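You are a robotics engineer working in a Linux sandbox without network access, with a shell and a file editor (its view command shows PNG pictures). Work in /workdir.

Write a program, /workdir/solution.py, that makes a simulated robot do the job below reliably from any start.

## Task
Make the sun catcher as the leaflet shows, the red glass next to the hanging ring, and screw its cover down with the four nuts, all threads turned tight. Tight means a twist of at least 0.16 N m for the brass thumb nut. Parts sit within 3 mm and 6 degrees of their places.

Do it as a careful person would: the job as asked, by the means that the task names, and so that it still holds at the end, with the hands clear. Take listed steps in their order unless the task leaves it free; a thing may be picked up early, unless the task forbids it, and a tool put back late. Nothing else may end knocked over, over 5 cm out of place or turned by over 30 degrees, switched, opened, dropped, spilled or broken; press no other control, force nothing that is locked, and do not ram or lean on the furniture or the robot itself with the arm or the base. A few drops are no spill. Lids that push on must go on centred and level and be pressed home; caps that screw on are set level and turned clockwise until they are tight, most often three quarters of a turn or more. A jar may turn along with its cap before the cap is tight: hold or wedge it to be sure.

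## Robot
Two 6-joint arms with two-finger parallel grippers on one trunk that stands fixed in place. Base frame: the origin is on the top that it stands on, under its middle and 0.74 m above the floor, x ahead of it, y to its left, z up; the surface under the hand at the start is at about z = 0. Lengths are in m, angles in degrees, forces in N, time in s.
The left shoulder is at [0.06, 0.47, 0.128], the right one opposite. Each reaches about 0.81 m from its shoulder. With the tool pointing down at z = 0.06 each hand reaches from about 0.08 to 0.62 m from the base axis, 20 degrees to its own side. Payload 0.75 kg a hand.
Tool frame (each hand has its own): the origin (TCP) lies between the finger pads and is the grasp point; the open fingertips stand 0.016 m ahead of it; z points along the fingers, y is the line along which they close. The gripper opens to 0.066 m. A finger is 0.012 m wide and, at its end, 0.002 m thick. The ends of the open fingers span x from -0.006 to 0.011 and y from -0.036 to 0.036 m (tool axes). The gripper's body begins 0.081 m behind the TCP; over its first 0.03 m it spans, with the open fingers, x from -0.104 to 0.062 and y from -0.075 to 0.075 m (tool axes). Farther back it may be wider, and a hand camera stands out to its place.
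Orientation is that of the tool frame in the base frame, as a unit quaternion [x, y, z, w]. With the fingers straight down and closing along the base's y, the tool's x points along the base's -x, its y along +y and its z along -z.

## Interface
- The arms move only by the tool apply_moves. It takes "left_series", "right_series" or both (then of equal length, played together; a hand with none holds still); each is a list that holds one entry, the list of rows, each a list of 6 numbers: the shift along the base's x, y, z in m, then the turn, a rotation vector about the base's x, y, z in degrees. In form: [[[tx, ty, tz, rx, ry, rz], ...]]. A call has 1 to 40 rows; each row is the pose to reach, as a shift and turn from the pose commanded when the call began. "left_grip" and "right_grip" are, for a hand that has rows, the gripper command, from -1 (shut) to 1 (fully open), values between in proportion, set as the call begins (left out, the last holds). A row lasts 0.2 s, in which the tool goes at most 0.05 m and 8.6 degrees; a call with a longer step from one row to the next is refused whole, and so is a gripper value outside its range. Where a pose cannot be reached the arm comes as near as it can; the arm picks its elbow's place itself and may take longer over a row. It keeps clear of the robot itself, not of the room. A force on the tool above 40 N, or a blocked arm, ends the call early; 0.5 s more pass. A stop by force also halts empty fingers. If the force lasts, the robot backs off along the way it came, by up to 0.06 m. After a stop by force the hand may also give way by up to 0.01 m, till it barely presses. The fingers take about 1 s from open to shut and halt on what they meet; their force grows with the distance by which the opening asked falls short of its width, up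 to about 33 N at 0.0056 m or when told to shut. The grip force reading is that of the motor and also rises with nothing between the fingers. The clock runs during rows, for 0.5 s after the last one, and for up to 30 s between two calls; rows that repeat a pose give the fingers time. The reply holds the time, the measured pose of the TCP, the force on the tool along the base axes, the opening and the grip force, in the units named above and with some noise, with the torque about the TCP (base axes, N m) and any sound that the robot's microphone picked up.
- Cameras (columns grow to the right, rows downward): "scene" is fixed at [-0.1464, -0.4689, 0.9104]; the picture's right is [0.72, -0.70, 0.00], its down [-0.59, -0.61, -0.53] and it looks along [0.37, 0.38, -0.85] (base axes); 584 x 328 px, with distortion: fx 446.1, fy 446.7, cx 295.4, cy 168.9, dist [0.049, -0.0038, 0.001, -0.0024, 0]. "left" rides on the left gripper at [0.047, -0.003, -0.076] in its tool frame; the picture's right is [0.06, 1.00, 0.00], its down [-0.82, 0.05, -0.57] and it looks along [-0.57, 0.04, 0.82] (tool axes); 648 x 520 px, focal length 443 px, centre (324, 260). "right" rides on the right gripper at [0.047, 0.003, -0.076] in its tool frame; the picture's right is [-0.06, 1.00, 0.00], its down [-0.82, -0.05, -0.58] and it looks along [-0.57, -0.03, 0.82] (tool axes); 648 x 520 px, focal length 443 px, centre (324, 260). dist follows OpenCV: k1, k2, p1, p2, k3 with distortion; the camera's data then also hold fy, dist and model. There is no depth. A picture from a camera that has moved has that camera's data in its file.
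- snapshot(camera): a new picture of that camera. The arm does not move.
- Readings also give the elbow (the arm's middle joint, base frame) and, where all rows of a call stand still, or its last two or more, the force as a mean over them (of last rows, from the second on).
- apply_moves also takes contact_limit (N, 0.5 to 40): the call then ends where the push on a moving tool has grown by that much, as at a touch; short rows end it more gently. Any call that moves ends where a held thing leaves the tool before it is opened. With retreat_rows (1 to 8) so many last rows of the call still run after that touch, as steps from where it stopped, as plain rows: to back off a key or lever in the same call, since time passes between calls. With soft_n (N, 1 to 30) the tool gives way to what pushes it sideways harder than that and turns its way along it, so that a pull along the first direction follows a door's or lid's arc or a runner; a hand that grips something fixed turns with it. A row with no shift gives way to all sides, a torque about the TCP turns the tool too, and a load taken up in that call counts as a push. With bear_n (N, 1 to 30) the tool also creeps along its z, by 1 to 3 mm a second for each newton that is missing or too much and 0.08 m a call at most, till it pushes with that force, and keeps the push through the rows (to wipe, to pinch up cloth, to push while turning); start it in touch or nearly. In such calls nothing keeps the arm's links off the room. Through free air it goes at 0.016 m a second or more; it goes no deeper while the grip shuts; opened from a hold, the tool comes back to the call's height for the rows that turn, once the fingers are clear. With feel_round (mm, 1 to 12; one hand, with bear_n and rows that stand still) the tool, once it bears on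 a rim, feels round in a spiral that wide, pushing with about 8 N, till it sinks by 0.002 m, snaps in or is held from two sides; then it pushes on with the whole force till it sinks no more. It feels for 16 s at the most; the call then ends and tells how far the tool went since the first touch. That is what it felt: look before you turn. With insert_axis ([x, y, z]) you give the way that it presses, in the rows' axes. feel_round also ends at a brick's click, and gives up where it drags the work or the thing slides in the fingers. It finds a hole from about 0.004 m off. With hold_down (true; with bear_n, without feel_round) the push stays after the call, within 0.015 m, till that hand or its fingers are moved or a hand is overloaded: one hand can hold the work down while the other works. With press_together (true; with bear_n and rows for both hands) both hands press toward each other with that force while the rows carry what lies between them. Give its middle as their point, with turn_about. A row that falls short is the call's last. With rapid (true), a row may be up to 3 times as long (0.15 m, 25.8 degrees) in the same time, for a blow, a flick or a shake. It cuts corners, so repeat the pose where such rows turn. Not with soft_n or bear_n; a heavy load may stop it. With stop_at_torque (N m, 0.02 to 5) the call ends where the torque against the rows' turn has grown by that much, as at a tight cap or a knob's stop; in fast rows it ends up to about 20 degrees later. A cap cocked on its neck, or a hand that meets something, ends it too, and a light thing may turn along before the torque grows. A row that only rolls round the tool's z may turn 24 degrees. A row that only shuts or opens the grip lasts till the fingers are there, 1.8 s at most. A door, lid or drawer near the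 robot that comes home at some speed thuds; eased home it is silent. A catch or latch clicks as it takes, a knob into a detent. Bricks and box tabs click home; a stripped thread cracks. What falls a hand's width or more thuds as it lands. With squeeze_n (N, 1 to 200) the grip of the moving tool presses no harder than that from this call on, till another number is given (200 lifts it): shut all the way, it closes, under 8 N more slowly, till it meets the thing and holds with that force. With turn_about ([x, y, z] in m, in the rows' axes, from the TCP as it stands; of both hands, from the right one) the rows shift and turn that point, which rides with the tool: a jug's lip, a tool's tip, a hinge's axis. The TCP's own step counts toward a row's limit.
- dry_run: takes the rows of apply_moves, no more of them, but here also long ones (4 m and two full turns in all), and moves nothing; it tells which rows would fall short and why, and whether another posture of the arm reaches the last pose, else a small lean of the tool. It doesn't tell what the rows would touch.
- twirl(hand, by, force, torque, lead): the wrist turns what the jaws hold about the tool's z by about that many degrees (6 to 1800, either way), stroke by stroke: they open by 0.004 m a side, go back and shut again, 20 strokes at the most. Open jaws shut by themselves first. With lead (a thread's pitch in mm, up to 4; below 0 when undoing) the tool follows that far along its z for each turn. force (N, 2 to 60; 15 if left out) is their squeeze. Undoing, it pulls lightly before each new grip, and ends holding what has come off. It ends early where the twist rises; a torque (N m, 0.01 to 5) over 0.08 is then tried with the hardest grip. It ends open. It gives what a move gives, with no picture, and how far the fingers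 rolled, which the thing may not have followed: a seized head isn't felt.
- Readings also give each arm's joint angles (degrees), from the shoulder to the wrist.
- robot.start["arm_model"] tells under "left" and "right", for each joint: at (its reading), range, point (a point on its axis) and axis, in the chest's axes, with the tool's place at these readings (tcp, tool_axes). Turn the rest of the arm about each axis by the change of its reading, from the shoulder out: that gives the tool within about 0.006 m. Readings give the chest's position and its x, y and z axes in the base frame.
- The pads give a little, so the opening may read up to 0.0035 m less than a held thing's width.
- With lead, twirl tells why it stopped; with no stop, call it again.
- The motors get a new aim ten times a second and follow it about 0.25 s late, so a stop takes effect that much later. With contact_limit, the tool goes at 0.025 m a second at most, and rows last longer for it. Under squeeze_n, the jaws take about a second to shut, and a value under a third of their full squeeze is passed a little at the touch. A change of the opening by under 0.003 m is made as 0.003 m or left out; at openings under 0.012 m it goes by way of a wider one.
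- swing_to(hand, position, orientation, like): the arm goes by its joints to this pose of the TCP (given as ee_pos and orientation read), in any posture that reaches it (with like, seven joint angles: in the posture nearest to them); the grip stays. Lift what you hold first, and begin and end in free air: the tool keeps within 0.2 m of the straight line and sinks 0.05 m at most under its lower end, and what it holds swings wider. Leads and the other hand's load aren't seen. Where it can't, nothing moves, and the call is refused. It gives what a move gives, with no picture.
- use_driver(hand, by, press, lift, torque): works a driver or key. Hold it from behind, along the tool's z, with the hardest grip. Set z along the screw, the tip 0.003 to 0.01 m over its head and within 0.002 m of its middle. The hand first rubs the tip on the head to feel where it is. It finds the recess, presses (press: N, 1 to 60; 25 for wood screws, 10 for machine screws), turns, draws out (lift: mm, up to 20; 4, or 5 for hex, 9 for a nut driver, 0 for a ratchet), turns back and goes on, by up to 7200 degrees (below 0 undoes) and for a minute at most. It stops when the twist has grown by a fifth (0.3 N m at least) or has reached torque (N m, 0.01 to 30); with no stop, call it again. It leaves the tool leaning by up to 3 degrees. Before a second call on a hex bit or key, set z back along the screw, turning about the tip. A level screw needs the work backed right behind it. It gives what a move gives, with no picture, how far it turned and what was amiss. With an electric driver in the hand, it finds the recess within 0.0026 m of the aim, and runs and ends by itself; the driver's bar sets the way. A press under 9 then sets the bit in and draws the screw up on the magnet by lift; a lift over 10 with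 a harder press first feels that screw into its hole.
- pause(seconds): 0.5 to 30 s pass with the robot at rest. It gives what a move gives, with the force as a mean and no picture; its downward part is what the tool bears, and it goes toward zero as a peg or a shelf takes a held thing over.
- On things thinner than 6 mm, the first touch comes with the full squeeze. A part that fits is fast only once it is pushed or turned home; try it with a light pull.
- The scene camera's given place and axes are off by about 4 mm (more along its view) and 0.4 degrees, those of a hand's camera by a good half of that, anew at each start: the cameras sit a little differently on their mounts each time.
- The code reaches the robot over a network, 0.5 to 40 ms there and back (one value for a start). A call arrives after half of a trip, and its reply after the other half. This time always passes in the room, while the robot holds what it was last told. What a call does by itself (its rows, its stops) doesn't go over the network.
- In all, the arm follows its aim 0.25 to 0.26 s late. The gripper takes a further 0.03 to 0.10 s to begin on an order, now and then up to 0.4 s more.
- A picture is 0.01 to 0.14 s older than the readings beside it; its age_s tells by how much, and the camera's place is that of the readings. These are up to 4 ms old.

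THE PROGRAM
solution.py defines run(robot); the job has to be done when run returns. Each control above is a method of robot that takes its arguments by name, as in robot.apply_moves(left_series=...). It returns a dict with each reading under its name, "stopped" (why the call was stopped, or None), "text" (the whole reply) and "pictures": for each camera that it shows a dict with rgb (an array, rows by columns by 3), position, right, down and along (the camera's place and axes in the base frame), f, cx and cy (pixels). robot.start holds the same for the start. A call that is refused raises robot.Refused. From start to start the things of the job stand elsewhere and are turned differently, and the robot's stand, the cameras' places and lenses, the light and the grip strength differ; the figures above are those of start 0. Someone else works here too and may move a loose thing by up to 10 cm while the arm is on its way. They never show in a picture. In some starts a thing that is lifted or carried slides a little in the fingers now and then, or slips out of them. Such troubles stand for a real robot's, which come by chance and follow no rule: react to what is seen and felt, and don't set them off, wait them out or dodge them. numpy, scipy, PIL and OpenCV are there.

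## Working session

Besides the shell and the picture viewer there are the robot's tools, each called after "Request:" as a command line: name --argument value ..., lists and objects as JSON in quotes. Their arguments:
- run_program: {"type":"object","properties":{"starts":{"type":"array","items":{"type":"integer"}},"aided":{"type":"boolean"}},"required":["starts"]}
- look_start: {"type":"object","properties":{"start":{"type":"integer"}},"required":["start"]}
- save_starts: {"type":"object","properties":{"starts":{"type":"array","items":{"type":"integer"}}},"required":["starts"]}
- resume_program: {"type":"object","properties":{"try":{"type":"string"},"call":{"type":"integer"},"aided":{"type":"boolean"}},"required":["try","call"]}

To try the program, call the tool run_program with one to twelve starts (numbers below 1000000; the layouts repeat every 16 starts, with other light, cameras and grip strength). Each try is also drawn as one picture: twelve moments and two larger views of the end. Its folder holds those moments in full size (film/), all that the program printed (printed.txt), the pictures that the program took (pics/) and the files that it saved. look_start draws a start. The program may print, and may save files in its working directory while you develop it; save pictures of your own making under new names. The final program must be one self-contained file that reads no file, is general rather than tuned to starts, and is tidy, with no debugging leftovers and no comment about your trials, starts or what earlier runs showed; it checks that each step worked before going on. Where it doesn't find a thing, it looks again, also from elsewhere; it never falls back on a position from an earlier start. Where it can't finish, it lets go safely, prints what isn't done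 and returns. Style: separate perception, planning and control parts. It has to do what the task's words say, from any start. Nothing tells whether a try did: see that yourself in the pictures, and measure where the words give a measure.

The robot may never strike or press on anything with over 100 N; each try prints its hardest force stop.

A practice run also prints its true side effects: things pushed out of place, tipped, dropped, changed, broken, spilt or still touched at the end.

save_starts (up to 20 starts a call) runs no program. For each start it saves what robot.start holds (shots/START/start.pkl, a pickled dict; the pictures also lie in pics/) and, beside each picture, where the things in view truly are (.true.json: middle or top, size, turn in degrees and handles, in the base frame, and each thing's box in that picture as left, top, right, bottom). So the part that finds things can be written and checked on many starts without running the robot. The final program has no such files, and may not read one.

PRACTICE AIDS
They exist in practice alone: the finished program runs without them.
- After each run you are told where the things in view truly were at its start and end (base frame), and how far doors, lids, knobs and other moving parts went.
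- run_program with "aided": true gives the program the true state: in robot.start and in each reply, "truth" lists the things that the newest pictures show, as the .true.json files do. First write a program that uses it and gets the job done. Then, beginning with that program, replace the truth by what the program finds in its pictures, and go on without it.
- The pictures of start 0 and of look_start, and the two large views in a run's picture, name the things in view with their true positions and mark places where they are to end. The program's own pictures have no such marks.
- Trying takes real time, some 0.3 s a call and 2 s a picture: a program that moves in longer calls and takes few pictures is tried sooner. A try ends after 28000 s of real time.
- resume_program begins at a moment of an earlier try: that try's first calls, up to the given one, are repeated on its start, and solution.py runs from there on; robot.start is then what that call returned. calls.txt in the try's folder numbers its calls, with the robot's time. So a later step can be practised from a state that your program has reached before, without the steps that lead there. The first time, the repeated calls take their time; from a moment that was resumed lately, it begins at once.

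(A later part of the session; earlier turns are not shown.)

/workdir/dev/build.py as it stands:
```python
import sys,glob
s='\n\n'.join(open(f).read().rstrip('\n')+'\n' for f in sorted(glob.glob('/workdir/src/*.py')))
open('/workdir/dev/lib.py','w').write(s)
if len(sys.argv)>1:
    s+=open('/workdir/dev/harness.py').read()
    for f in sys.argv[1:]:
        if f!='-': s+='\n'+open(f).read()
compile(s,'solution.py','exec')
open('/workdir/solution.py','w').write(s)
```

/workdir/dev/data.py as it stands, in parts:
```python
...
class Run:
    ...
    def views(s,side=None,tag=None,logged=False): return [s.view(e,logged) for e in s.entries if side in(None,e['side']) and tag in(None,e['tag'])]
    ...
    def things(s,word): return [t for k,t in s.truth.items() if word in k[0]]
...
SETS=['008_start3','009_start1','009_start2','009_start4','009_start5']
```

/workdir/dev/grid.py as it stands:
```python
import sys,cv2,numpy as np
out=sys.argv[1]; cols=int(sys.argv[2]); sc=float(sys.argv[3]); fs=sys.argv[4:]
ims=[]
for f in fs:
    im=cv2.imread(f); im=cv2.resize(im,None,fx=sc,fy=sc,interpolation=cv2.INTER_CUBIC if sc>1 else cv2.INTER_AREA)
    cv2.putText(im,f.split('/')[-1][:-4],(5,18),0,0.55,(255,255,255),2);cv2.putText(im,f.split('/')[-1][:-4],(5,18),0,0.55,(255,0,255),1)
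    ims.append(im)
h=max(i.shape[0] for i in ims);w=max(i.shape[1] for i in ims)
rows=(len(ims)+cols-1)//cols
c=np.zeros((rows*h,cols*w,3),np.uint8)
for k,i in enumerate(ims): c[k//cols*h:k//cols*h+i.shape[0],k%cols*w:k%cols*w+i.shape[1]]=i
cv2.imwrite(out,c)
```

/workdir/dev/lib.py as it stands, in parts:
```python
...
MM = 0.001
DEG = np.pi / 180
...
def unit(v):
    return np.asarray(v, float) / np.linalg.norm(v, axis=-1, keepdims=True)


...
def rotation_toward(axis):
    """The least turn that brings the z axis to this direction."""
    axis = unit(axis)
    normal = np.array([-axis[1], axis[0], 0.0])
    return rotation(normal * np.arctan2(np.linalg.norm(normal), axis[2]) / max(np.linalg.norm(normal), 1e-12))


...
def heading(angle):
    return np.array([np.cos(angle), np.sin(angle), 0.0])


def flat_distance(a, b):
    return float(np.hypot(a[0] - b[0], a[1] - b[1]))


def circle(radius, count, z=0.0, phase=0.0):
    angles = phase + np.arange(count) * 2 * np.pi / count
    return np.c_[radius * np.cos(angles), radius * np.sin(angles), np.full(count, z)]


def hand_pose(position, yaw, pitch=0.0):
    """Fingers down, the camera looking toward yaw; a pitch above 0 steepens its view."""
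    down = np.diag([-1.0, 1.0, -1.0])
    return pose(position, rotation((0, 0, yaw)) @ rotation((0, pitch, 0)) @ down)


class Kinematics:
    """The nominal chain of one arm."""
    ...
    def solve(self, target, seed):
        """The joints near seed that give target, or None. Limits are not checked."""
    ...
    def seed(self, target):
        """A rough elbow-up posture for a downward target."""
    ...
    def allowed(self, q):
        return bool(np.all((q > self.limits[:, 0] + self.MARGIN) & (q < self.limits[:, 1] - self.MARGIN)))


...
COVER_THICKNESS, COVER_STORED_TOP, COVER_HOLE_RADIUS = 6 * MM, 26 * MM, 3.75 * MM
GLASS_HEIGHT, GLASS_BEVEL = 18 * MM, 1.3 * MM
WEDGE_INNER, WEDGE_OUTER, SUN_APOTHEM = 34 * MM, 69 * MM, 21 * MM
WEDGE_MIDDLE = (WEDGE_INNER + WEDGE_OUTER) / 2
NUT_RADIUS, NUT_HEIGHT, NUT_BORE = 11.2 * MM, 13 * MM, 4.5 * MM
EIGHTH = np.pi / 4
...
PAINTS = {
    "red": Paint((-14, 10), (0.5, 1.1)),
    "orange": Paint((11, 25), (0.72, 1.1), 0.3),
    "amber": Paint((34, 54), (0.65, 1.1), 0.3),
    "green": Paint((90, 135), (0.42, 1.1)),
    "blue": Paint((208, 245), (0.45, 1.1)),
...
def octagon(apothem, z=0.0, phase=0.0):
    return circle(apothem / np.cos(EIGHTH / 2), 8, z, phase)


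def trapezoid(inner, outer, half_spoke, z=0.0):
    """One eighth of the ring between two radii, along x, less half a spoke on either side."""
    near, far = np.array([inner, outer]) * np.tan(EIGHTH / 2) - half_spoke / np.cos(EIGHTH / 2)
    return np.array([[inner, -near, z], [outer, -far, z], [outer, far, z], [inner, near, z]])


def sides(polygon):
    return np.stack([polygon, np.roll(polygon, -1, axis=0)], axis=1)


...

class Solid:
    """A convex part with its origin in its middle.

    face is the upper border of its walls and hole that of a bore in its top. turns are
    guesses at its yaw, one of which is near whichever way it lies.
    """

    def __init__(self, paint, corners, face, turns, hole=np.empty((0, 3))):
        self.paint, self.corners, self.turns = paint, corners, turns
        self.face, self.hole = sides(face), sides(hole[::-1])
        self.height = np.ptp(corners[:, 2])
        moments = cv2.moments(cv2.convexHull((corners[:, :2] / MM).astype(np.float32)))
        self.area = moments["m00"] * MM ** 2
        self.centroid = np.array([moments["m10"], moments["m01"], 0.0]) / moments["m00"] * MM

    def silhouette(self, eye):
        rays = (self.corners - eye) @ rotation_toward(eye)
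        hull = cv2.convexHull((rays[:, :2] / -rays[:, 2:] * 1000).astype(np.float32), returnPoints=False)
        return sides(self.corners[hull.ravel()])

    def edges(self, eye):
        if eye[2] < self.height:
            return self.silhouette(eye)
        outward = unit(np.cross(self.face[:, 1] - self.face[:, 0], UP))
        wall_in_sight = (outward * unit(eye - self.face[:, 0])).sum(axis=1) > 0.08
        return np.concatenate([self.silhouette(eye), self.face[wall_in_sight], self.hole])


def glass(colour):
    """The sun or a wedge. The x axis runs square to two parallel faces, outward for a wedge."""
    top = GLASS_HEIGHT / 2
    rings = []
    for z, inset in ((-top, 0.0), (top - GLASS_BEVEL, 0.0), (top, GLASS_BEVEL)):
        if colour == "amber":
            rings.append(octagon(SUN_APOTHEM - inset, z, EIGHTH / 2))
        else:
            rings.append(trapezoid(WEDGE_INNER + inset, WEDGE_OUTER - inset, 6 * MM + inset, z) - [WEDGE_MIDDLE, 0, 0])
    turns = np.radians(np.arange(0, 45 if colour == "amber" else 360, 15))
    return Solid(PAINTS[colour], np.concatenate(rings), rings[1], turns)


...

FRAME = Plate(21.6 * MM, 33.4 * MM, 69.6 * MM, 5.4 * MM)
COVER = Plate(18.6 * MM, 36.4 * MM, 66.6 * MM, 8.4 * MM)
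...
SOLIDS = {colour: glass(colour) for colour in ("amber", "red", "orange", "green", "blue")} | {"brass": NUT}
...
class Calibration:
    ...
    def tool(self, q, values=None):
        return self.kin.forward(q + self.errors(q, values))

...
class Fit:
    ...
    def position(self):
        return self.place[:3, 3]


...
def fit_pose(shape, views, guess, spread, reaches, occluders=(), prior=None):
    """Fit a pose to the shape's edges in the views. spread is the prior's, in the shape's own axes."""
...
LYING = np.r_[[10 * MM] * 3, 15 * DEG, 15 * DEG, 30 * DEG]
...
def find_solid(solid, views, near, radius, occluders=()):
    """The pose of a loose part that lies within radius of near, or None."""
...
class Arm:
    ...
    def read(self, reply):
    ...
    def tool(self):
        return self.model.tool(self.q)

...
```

```bash
cd /workdir
F=$(python -c "
import pickle
st,L=pickle.load(open('runs/011_start3/log.pkl','rb'))
E=[e for e in L if e['kind']=='view' and e['tag'] in('pre','held','hover','felt','placed')]
print(' '.join('runs/011_start3/pics/'+E[i]['picture']['file'] for i in (0,1,4,5,7,8,11,12,13,25,26,27)))
"); python dev/grid.py dev/a.png 4 0.75 $F
```

```text
(no output)
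```

View /workdir/dev/a.png

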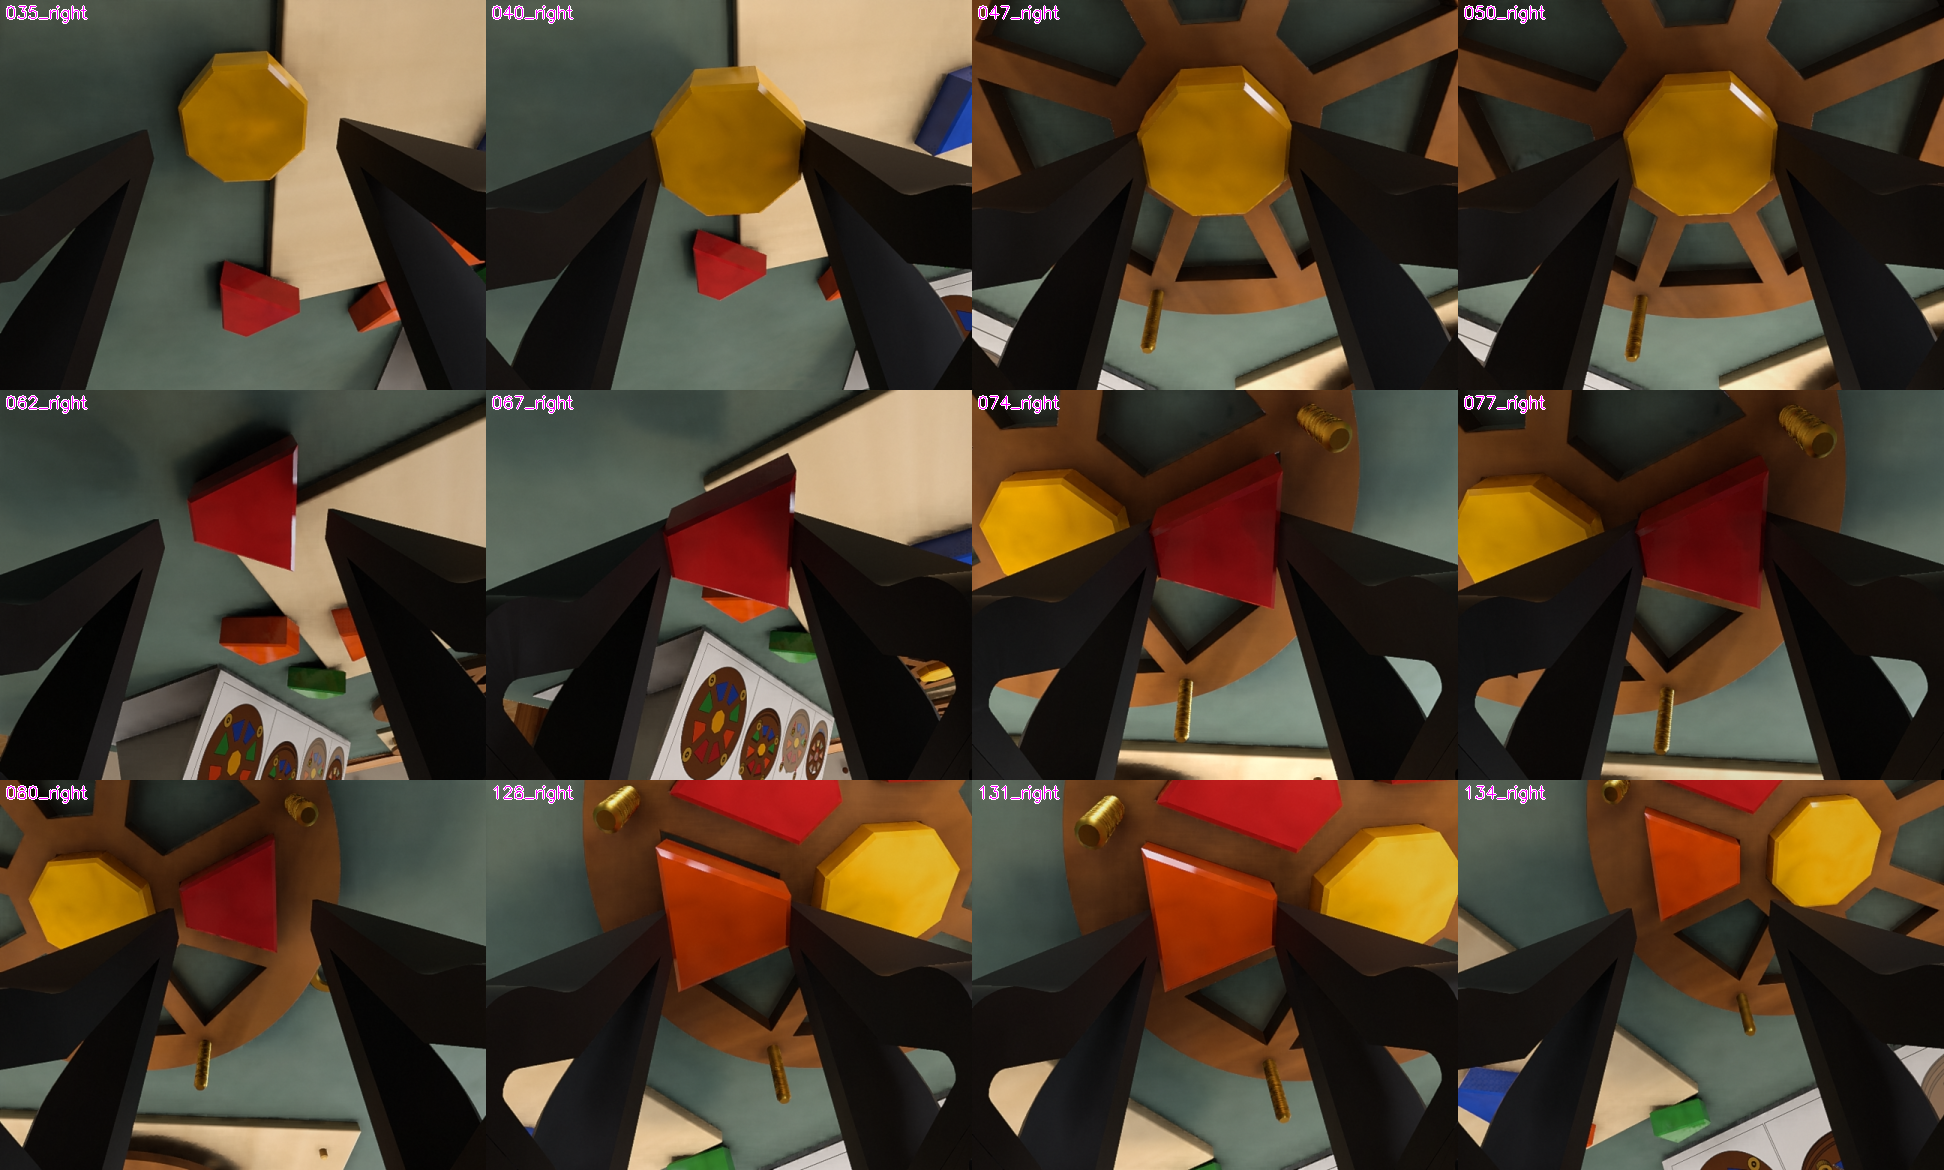

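```bash
cd /workdir; python - <<'E'
s=open('src/20_shapes.py').read()
a=s.index('class Solid:');b=s.index('FRAME = Plate')
s=s[:a]+'''class Solid:
    """A prism with a bevel round its top, and its origin in its middle.

    rings are its outline at the foot, below the bevel and on top; hole is that of a bore.
    turns are guesses at its yaw, one of which is near whichever way it lies.
    """

    def __init__(self, paint, rings, turns, hole=np.empty((0, 3))):
        self.paint, self.corners, self.turns = paint, np.concatenate(rings), turns
        self.creases = np.concatenate([sides(ring) for ring in rings[1:]])
        below = np.concatenate(rings[:-1])
        self.facing = unit(np.cross(self.creases[:, 1] - self.creases[:, 0], self.creases[:, 0] - below))
        self.drop = np.linalg.norm(np.cross(unit(self.creases[:, 1] - self.creases[:, 0]), self.creases[:, 0] - below), axis=1)
        self.hole = sides(hole[::-1])
        self.height = np.ptp(self.corners[:, 2])
        moments = cv2.moments((rings[0][:, :2] / MM).astype(np.float32))
        self.area = moments["m00"] * MM ** 2
        self.centroid = np.array([moments["m10"], moments["m01"], 0.0]) / moments["m00"] * MM

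    def silhouette(self, eye):
        rays = (self.corners - eye) @ rotation_toward(eye)
        hull = cv2.convexHull((rays[:, :2] / -rays[:, 2:] * 1000).astype(np.float32), returnPoints=False)
        return sides(self.corners[hull.ravel()])

    def edges(self, eye):
        """The silhouette, and each crease that has a face wide enough to see below it."""
        if eye[2] < self.height:
            return self.silhouette(eye)
        sight = eye - self.creases[:, 0]
        width = self.drop * (self.facing * sight).sum(axis=1) / (sight ** 2).sum(axis=1)
        return np.concatenate([self.silhouette(eye), self.creases[width > 0.008], self.hole])


def glass(colour):
    """The sun or a wedge. The x axis runs square to two parallel faces, outward for a wedge."""
    top = GLASS_HEIGHT / 2
    rings = []
    for z, inset in ((-top, GLASS_INSET), (top - GLASS_BEVEL_HEIGHT, GLASS_INSET), (top, GLASS_INSET + GLASS_BEVEL)):
        if colour == "amber":
            rings.append(octagon(SUN_APOTHEM - inset, z, EIGHTH / 2))
        else:
            rings.append(trapezoid(WEDGE_INNER + inset, WEDGE_OUTER - inset, 6 * MM + inset, z) - [WEDGE_MIDDLE, 0, 0])
    return Solid(PAINTS[colour], rings, np.radians(np.arange(0, 45 if colour == "amber" else 360, 15)))


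def nut():
    top = NUT_HEIGHT / 2
    rings = [circle(NUT_RADIUS, 32, -top), circle(NUT_RADIUS, 32, top - NUT_BEVEL), circle(NUT_RADIUS - NUT_BEVEL, 32, top)]
    return Solid(PAINTS["brass"], rings, [0.0], circle(NUT_BORE, 16, top))


'''+s[b:]
s=s.replace("GLASS_HEIGHT, GLASS_BEVEL = 18 * MM, 1.3 * MM","GLASS_HEIGHT, GLASS_BEVEL, GLASS_BEVEL_HEIGHT, GLASS_INSET = 18 * MM, 1.3 * MM, 1.3 * MM, 0.0")
s=s.replace("NUT_BORE = 11.2 * MM, 13 * MM, 4.5 * MM","NUT_BORE, NUT_BEVEL = 11.2 * MM, 13 * MM, 4.5 * MM, 0.6 * MM")
open('src/20_shapes.py','w').write(s)
E
python dev/build.py; cat > dev/bev0.py <<'E'
from data import *
import lib
D=pickle.load(open('cal2.pkl','rb'));G=[];N=[]
for n in SETS[:4]:
    R=Run(n)
    for side in('right','left'):
        R.cal[side].values=D[n,side][0];R.cal[side].fitted=True;V=R.views(side,'close')
        for t in R.things('nut' if side=='left' else 'glass '):
            if 'board' in t['name']: continue
            kind=t['name'].split()[0];c=np.array(t['centre'])
            vs=sorted([v for v in V if flat_distance(v.tool[:3,3],c)<.05],key=lambda v:flat_distance(v.tool[:3,3],c))[:2]
            f=find_solid(SOLIDS[kind],vs,np.r_[c[:2],.012],.03) if len(vs)==2 else None
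            if f and f.in_sight>.95: (N if kind=='brass' else G).append((kind,vs,f.place,c[2]))
print(len(G),len(N))
def score(S,make):
    F=[fit_pose(make(k),vs,p,LYING,(4,3,2,2)) for k,vs,p,z in S]
    return '%.3f n%d dz %.2f'%(np.mean([f.support for f in F]),np.mean([f.count for f in F]),np.mean([f.position[2]-s[3] for f,s in zip(F,S)])*1e3)
for b,h,i in((1.0,1.0,0),(1.3,1.3,0),(1.5,1.5,0),(1.8,1.8,0),(1.2,2,0),(1.5,2,0),(1.2,1.5,0),(2,2,0),(1.5,1.5,.1),(1.5,1.5,.2)):
    lib.GLASS_BEVEL,lib.GLASS_BEVEL_HEIGHT,lib.GLASS_INSET=b*MM,h*MM,i*MM;print('glass',b,h,i,score(G,lib.glass))
for r,b,o in((11.2,.6,4.5),(11.2,.3,4.5),(11.5,.8,4.5),(11,.5,4.5),(11,.5,4.2),(11,.5,4.0),(11,.5,3.5),(10.8,.3,4.3),(11.3,1,4.2)):
    lib.NUT_RADIUS,lib.NUT_BEVEL,lib.NUT_BORE=r*MM,b*MM,o*MM;print('nut',r,b,o,score(N,lambda k:lib.nut()))
E
cd dev; python bev0.py
```

```text
31 15
glass 1.0 1.0 0 0.922 n255 dz -1.43
glass 1.3 1.3 0 0.938 n296 dz -0.94
glass 1.5 1.5 0 0.917 n308 dz -0.52
glass 1.8 1.8 0 0.744 n263 dz 0.07
glass 1.2 2 0 0.945 n296 dz -0.02
glass 1.5 2 0 0.879 n295 dz 0.22
glass 1.2 1.5 0 0.943 n294 dz -0.68
glass 2 2 0 0.710 n256 dz 0.28
glass 1.5 1.5 0.1 0.912 n307 dz 0.31
glass 1.5 1.5 0.2 0.897 n304 dz 1.15
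nut 11.2 0.6 4.5 0.845 n143 dz -2.24
nut 11.2 0.3 4.5 0.817 n138 dz -2.58
nut 11.5 0.8 4.5 0.813 n138 dz -4.17
nut 11 0.5 4.5 0.825 n139 dz -0.55
nut 11 0.5 4.2 0.835 n139 dz -0.04
nut 11 0.5 4.0 0.792 n131 dz -0.02
nut 11 0.5 3.5 0.751 n120 dz -0.17
nut 10.8 0.3 4.3 0.843 n141 dz 1.10
nut 11.3 1 4.2 0.821 n137 dz -2.18
```

```bash
cd /workdir/dev; python - <<'E'
s=open('bev0.py').read()
a=s.index("for b,h,i in");
s=s[:a]+'''for b,h,i in((1.2,1.8,0),(1.3,1.8,0),(1.1,1.8,0),(1.2,2.3,0),(1.3,2,0),(1.25,1.7,.04),(1.2,1.8,-.05),(1.2,1.8,.07)):
    lib.GLASS_BEVEL,lib.GLASS_BEVEL_HEIGHT,lib.GLASS_INSET=b*MM,h*MM,i*MM;print('glass',b,h,i,score(G,lib.glass))
for r,b,o in((10.9,.3,4.3),(10.9,.4,4.3),(11,.6,4.3),(11,.7,4.3),(10.9,.2,4.3),(11,.3,4.3),(11.1,.7,4.3)):
    lib.NUT_RADIUS,lib.NUT_BEVEL,lib.NUT_BORE=r*MM,b*MM,o*MM;print('nut',r,b,o,score(N,lambda k:lib.nut()))
'''
open('bev0.py','w').write(s)
E
python bev0.py
```

```text
31 15
glass 1.2 1.8 0 0.946 n296 dz -0.27
glass 1.3 1.8 0 0.943 n301 dz -0.23
glass 1.1 1.8 0 0.945 n293 dz -0.30
glass 1.2 2.3 0 0.939 n296 dz 0.30
glass 1.3 2 0 0.940 n303 dz 0.04
glass 1.25 1.7 0.04 0.944 n297 dz -0.06
glass 1.2 1.8 -0.05 0.945 n296 dz -0.68
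glass 1.2 1.8 0.07 0.944 n296 dz 0.30
nut 10.9 0.3 4.3 0.845 n142 dz 0.16
nut 10.9 0.4 4.3 0.847 n142 dz 0.36
nut 11 0.6 4.3 0.841 n141 dz -0.06
nut 11 0.7 4.3 0.854 n143 dz 0.07
nut 10.9 0.2 4.3 0.843 n141 dz -0.02
nut 11 0.3 4.3 0.834 n140 dz -0.50
nut 11.1 0.7 4.3 0.845 n142 dz -0.85
```

```bash
cd /workdir; sed -i 's/= 18 \* MM, 1.3 \* MM, 1.3 \* MM, 0.0/= 18 * MM, 1.2 * MM, 1.8 * MM, 0.0/; s/= 11.2 \* MM, 13 \* MM, 4.5 \* MM, 0.6 \* MM/= 11 * MM, 13 * MM, 4.3 * MM, 0.7 * MM/' src/20_shapes.py; python - <<'E'
s=open('/workdir/src/20_shapes.py').read()
s=s.replace("GLASS_HEIGHT, GLASS_BEVEL, GLASS_BEVEL_HEIGHT, GLASS_INSET = 18 * MM, 1.2 * MM, 1.8 * MM, 0.0","GLASS_HEIGHT, GLASS_BEVEL, GLASS_BEVEL_HEIGHT = 18 * MM, 1.2 * MM, 1.8 * MM")
s=s.replace("((-top, GLASS_INSET), (top - GLASS_BEVEL_HEIGHT, GLASS_INSET), (top, GLASS_INSET + GLASS_BEVEL))","((-top, 0.0), (top - GLASS_BEVEL_HEIGHT, 0.0), (top, GLASS_BEVEL))")
open('/workdir/src/20_shapes.py','w').write(s)
E
python dev/build.py; cat > dev/reach0.py <<'E'
from data import *
import json,glob
st=pickle.load(open('../shots/0/start.pkl','rb'));k=Kinematics(st,'right');print(k.points,k.tool[:3,3],np.degrees(k.limits).T)
for z in(.03,.05,.07,.09,.12,.2):
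    out=[]
    for lean in(0,3,6,12):
        for r in np.arange(.66,.4,-.002):
            T=hand_pose(k.shoulder*[1,1,0]+[r,0,z],0,-lean*DEG);q=k.solve(T,k.seed(T))
            if q is not None and k.allowed(q): out.append((round(r,3),int(q[2]/DEG)));break
    print(z,out)
for s in range(16):
    T={}
    for f in glob.glob(f'../shots/{s}/**/*.true.json',recursive=True):
        for t in json.load(open(f)): T[t['name']]=t
    st=pickle.load(open(f'../shots/{s}/start.pkl','rb'));sh={a:Kinematics(st,a).shoulder for a in('left','right')}
    F=T['round pocket frame'];y=F['yaw']*DEG+np.pi/2;c=np.array(F['centre'])+heading(y)*.0105
    studs=[c+heading(y+(2*i+1)*EIGHTH)*.083 for i in range(4)];pk=[c+heading(y+(i+.5)*EIGHTH)*.0515 for i in range(8)]
    Lf=T.get('sun catcher leaflet',{'centre':0,'yaw':0})
    print(s,'c',c[:2]*1e3,'pocket R max %.0f'%(1e3*max(flat_distance(p,sh['right']) for p in pk)),'studs L',np.sort([flat_distance(p,sh['left']) for p in studs]).round(3)*1e3,'best of both %.0f'%(1e3*max(min(flat_distance(p,v) for v in sh.values()) for p in studs)),Lf['centre'],Lf['yaw'],np.round(st['left_ee_pos'],2),np.round(st['right_ee_pos'],2))
E
cd dev; python reach0.py
```

```text
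[[ 0.06 -0.47  0.08]
 [ 0.06 -0.47  0.13]
 [ 0.09 -0.46  0.43]
 [ 0.27 -0.37  0.46]
 [ 0.36 -0.33  0.47]
 [ 0.36 -0.33  0.37]] [ 0.36 -0.33  0.27] [[-175. -104.    2. -175. -105. -175.]
 [ 175.   70.  178.  175.  126.  175.]]
0.03 [(np.float64(0.596), 18), (np.float64(0.606), 19), (np.float64(0.616), 21), (np.float64(0.638), 19)]
0.05 [(np.float64(0.592), 19), (np.float64(0.602), 20), (np.float64(0.614), 15), (np.float64(0.634), 20)]
0.07 [(np.float64(0.588), 17), (np.float64(0.598), 19), (np.float64(0.61), 13), (np.float64(0.63), 19)]
0.09 [(np.float64(0.582), 19), (np.float64(0.594), 14), (np.float64(0.604), 17), (np.float64(0.626), 15)]
0.12 [(np.float64(0.574), 16), (np.float64(0.584), 18), (np.float64(0.594), 19), (np.float64(0.616), 19)]
0.2 [(np.float64(0.54), 18), (np.float64(0.55), 19), (np.float64(0.562), 16), (np.float64(0.584), 17)]Traceback (most recent call last):
  File "/workdir/dev/reach0.py", line 14, in <module>
    for t in json.load(open(f)): T[t['name']]=t
                                   ~^^^^^^^^
TypeError: string indices must be integers, not 'str'
```

```bash
cd /workdir && ls -la . src dev runs && wc -l src/*.py dev/*.py
```

```text
.:
total 76
drwxr-xr-x  8 agent agent  4096 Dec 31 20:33 .
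drwxr-xr-x 22 root  root   4096 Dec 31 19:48 ..
drwxr-xr-x  2 agent agent  4096 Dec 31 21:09 dev
drwxr-xr-x  2 agent agent  4096 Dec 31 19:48 pics
drwxr-xr-x 17 agent agent  4096 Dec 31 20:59 runs
drwxr-xr-x 18 agent agent  4096 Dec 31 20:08 shots
-rw-r--r--  1 agent agent 37888 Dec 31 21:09 solution.py
drwxr-xr-x  2 agent agent  4096 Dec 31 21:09 src
drwxr-xr-x  3 agent agent  4096 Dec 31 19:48 start0

dev:
total 63200
drwxr-xr-x 2 agent agent     4096 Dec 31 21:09 .
drwxr-xr-x 8 agent agent     4096 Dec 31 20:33 ..
-rw-r--r-- 1 agent agent  2358387 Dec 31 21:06 a.png
-rw-r--r-- 1 agent agent      586 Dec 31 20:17 an1.py
-rw-r--r-- 1 agent agent      674 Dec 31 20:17 an2.py
-rw-r--r-- 1 agent agent     1075 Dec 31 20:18 an3.py
-rw-r--r-- 1 agent agent      935 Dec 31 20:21 an4.py
-rw-r--r-- 1 agent agent      604 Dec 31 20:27 an5.py
-rw-r--r-- 1 agent agent     1022 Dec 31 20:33 an6.py
-rw-r--r-- 1 agent agent  1337372 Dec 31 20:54 b.png
-rw-r--r-- 1 agent agent     1380 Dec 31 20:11 base0.py
-rw-r--r-- 1 agent agent     1407 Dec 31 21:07 bev0.py
-rw-r--r-- 1 agent agent      362 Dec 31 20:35 build.py
-rw-r--r-- 1 agent agent  1966851 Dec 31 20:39 c.png
-rw-r--r-- 1 agent agent    19931 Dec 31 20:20 cal0.pkl
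-rw-r--r-- 1 agent agent     1007 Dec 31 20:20 cal0.py
-rw-r--r-- 1 agent agent     1278 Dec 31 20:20 cal1.py
-rw-r--r-- 1 agent agent    19941 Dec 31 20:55 cal2.pkl
-rw-r--r-- 1 agent agent      879 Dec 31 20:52 cal2.py
-rw-r--r-- 1 agent agent      396 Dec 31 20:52 cal3.py
-rw-r--r-- 1 agent agent     1206 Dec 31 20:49 col0.py
-rw-r--r-- 1 agent agent  8089232 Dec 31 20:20 cover.pkl
-rw-r--r-- 1 agent agent  1448578 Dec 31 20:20 cover.png
-rw-r--r-- 1 agent agent   976406 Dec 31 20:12 d.png
-rw-r--r-- 1 agent agent     2482 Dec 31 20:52 data.py
-rw-r--r-- 1 agent agent     2103 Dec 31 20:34 fing0.py
-rw-r--r-- 1 agent agent     2403 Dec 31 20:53 fing1.py
-rw-r--r-- 1 agent agent     1390 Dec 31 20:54 fing2.py
-rw-r--r-- 1 agent agent  8089232 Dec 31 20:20 frameL.pkl
-rw-r--r-- 1 agent agent  1423117 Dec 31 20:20 frameL.png
-rw-r--r-- 1 agent agent 26963334 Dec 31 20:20 frameR.pkl
-rw-r--r-- 1 agent agent  1548448 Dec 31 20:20 frameR.png
-rw-r--r-- 1 agent agent     6026 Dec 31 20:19 geo0.py
-rw-r--r-- 1 agent agent      639 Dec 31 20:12 grid.py
-rw-r--r-- 1 agent agent     2082 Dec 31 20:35 harness.py
-rw-r--r-- 1 agent agent     1297 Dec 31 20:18 kin0.py
-rw-r--r-- 1 agent agent    37888 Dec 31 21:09 lib.py
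-rw-r--r-- 1 agent agent  2563683 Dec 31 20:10 m0.png
-rw-r--r-- 1 agent agent  2644859 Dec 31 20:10 m1.png
-rw-r--r-- 1 agent agent  2571829 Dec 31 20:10 m2.png
-rw-r--r-- 1 agent agent  2486991 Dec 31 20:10 m3.png
-rw-r--r-- 1 agent agent     1104 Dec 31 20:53 meas0.py
-rw-r--r-- 1 agent agent     1432 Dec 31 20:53 meas1.py
-rw-r--r-- 1 agent agent     1213 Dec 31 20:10 mont.py
-rw-r--r-- 1 agent agent     1339 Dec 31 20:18 plot.py
-rw-r--r-- 1 agent agent     3090 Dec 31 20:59 proto.py
-rw-r--r-- 1 agent agent     1361 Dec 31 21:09 reach0.py
-rw-r--r-- 1 agent agent     1276 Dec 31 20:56 sl0.py
-rw-r--r-- 1 agent agent     1800 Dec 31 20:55 sol0.py
-rw-r--r-- 1 agent agent     1958 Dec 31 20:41 x_data.py
-rw-r--r-- 1 agent agent     2727 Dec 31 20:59 x_ins.py

runs:
total 68
drwxr-xr-x 17 agent agent 4096 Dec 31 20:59 .
drwxr-xr-x  8 agent agent 4096 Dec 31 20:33 ..
drwxr-xr-x  3 agent agent 4096 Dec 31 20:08 002_start1
drwxr-xr-x  4 agent agent 4096 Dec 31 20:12 003_start0
drwxr-xr-x  4 agent agent 4096 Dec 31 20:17 004_start0
drwxr-xr-x  4 agent agent 4096 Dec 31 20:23 005_start0
drwxr-xr-x  4 agent agent 4096 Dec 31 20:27 006_start0
drwxr-xr-x  4 agent agent 4096 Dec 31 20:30 007_start0
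drwxr-xr-x  4 agent agent 4096 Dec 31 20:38 008_start3
drwxr-xr-x  4 agent agent 4096 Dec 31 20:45 009_start1
drwxr-xr-x  4 agent agent 4096 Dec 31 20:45 009_start2
drwxr-xr-x  4 agent agent 4096 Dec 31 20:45 009_start4
drwxr-xr-x  4 agent agent 4096 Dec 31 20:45 009_start5
drwxr-xr-x  4 agent agent 4096 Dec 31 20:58 010_start1
drwxr-xr-x  4 agent agent 4096 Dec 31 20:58 010_start3
drwxr-xr-x  4 agent agent 4096 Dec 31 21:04 011_start1
drwxr-xr-x  4 agent agent 4096 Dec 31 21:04 011_start3

src:
total 60
drwxr-xr-x 2 agent agent  4096 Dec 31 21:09 .
drwxr-xr-x 8 agent agent  4096 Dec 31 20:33 ..
-rw-r--r-- 1 agent agent   563 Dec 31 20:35 00_head.py
-rw-r--r-- 1 agent agent  5406 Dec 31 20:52 10_geometry.py
-rw-r--r-- 1 agent agent  6091 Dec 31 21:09 20_shapes.py
-rw-r--r-- 1 agent agent 17049 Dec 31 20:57 30_perception.py
-rw-r--r-- 1 agent agent  8773 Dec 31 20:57 50_control.py
    23 src/00_head.py
   157 src/10_geometry.py
   144 src/20_shapes.py
   355 src/30_perception.py
   187 src/50_control.py
     9 dev/an1.py
    10 dev/an2.py
    20 dev/an3.py
    18 dev/an4.py
    10 dev/an5.py
    18 dev/an6.py
    22 dev/base0.py
    21 dev/bev0.py
     9 dev/build.py
    22 dev/cal0.py
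    29 dev/cal1.py
    16 dev/cal2.py
    10 dev/cal3.py
    21 dev/col0.py
    41 dev/data.py
    34 dev/fing0.py
    39 dev/fing1.py
    23 dev/fing2.py
   100 dev/geo0.py
    12 dev/grid.py
    44 dev/harness.py
    30 dev/kin0.py
   872 dev/lib.py
    20 dev/meas0.py
    23 dev/meas1.py
    21 dev/mont.py
    19 dev/plot.py
    53 dev/proto.py
    19 dev/reach0.py
    23 dev/sl0.py
    23 dev/sol0.py
    34 dev/x_data.py
    37 dev/x_ins.py
  2568 total
```

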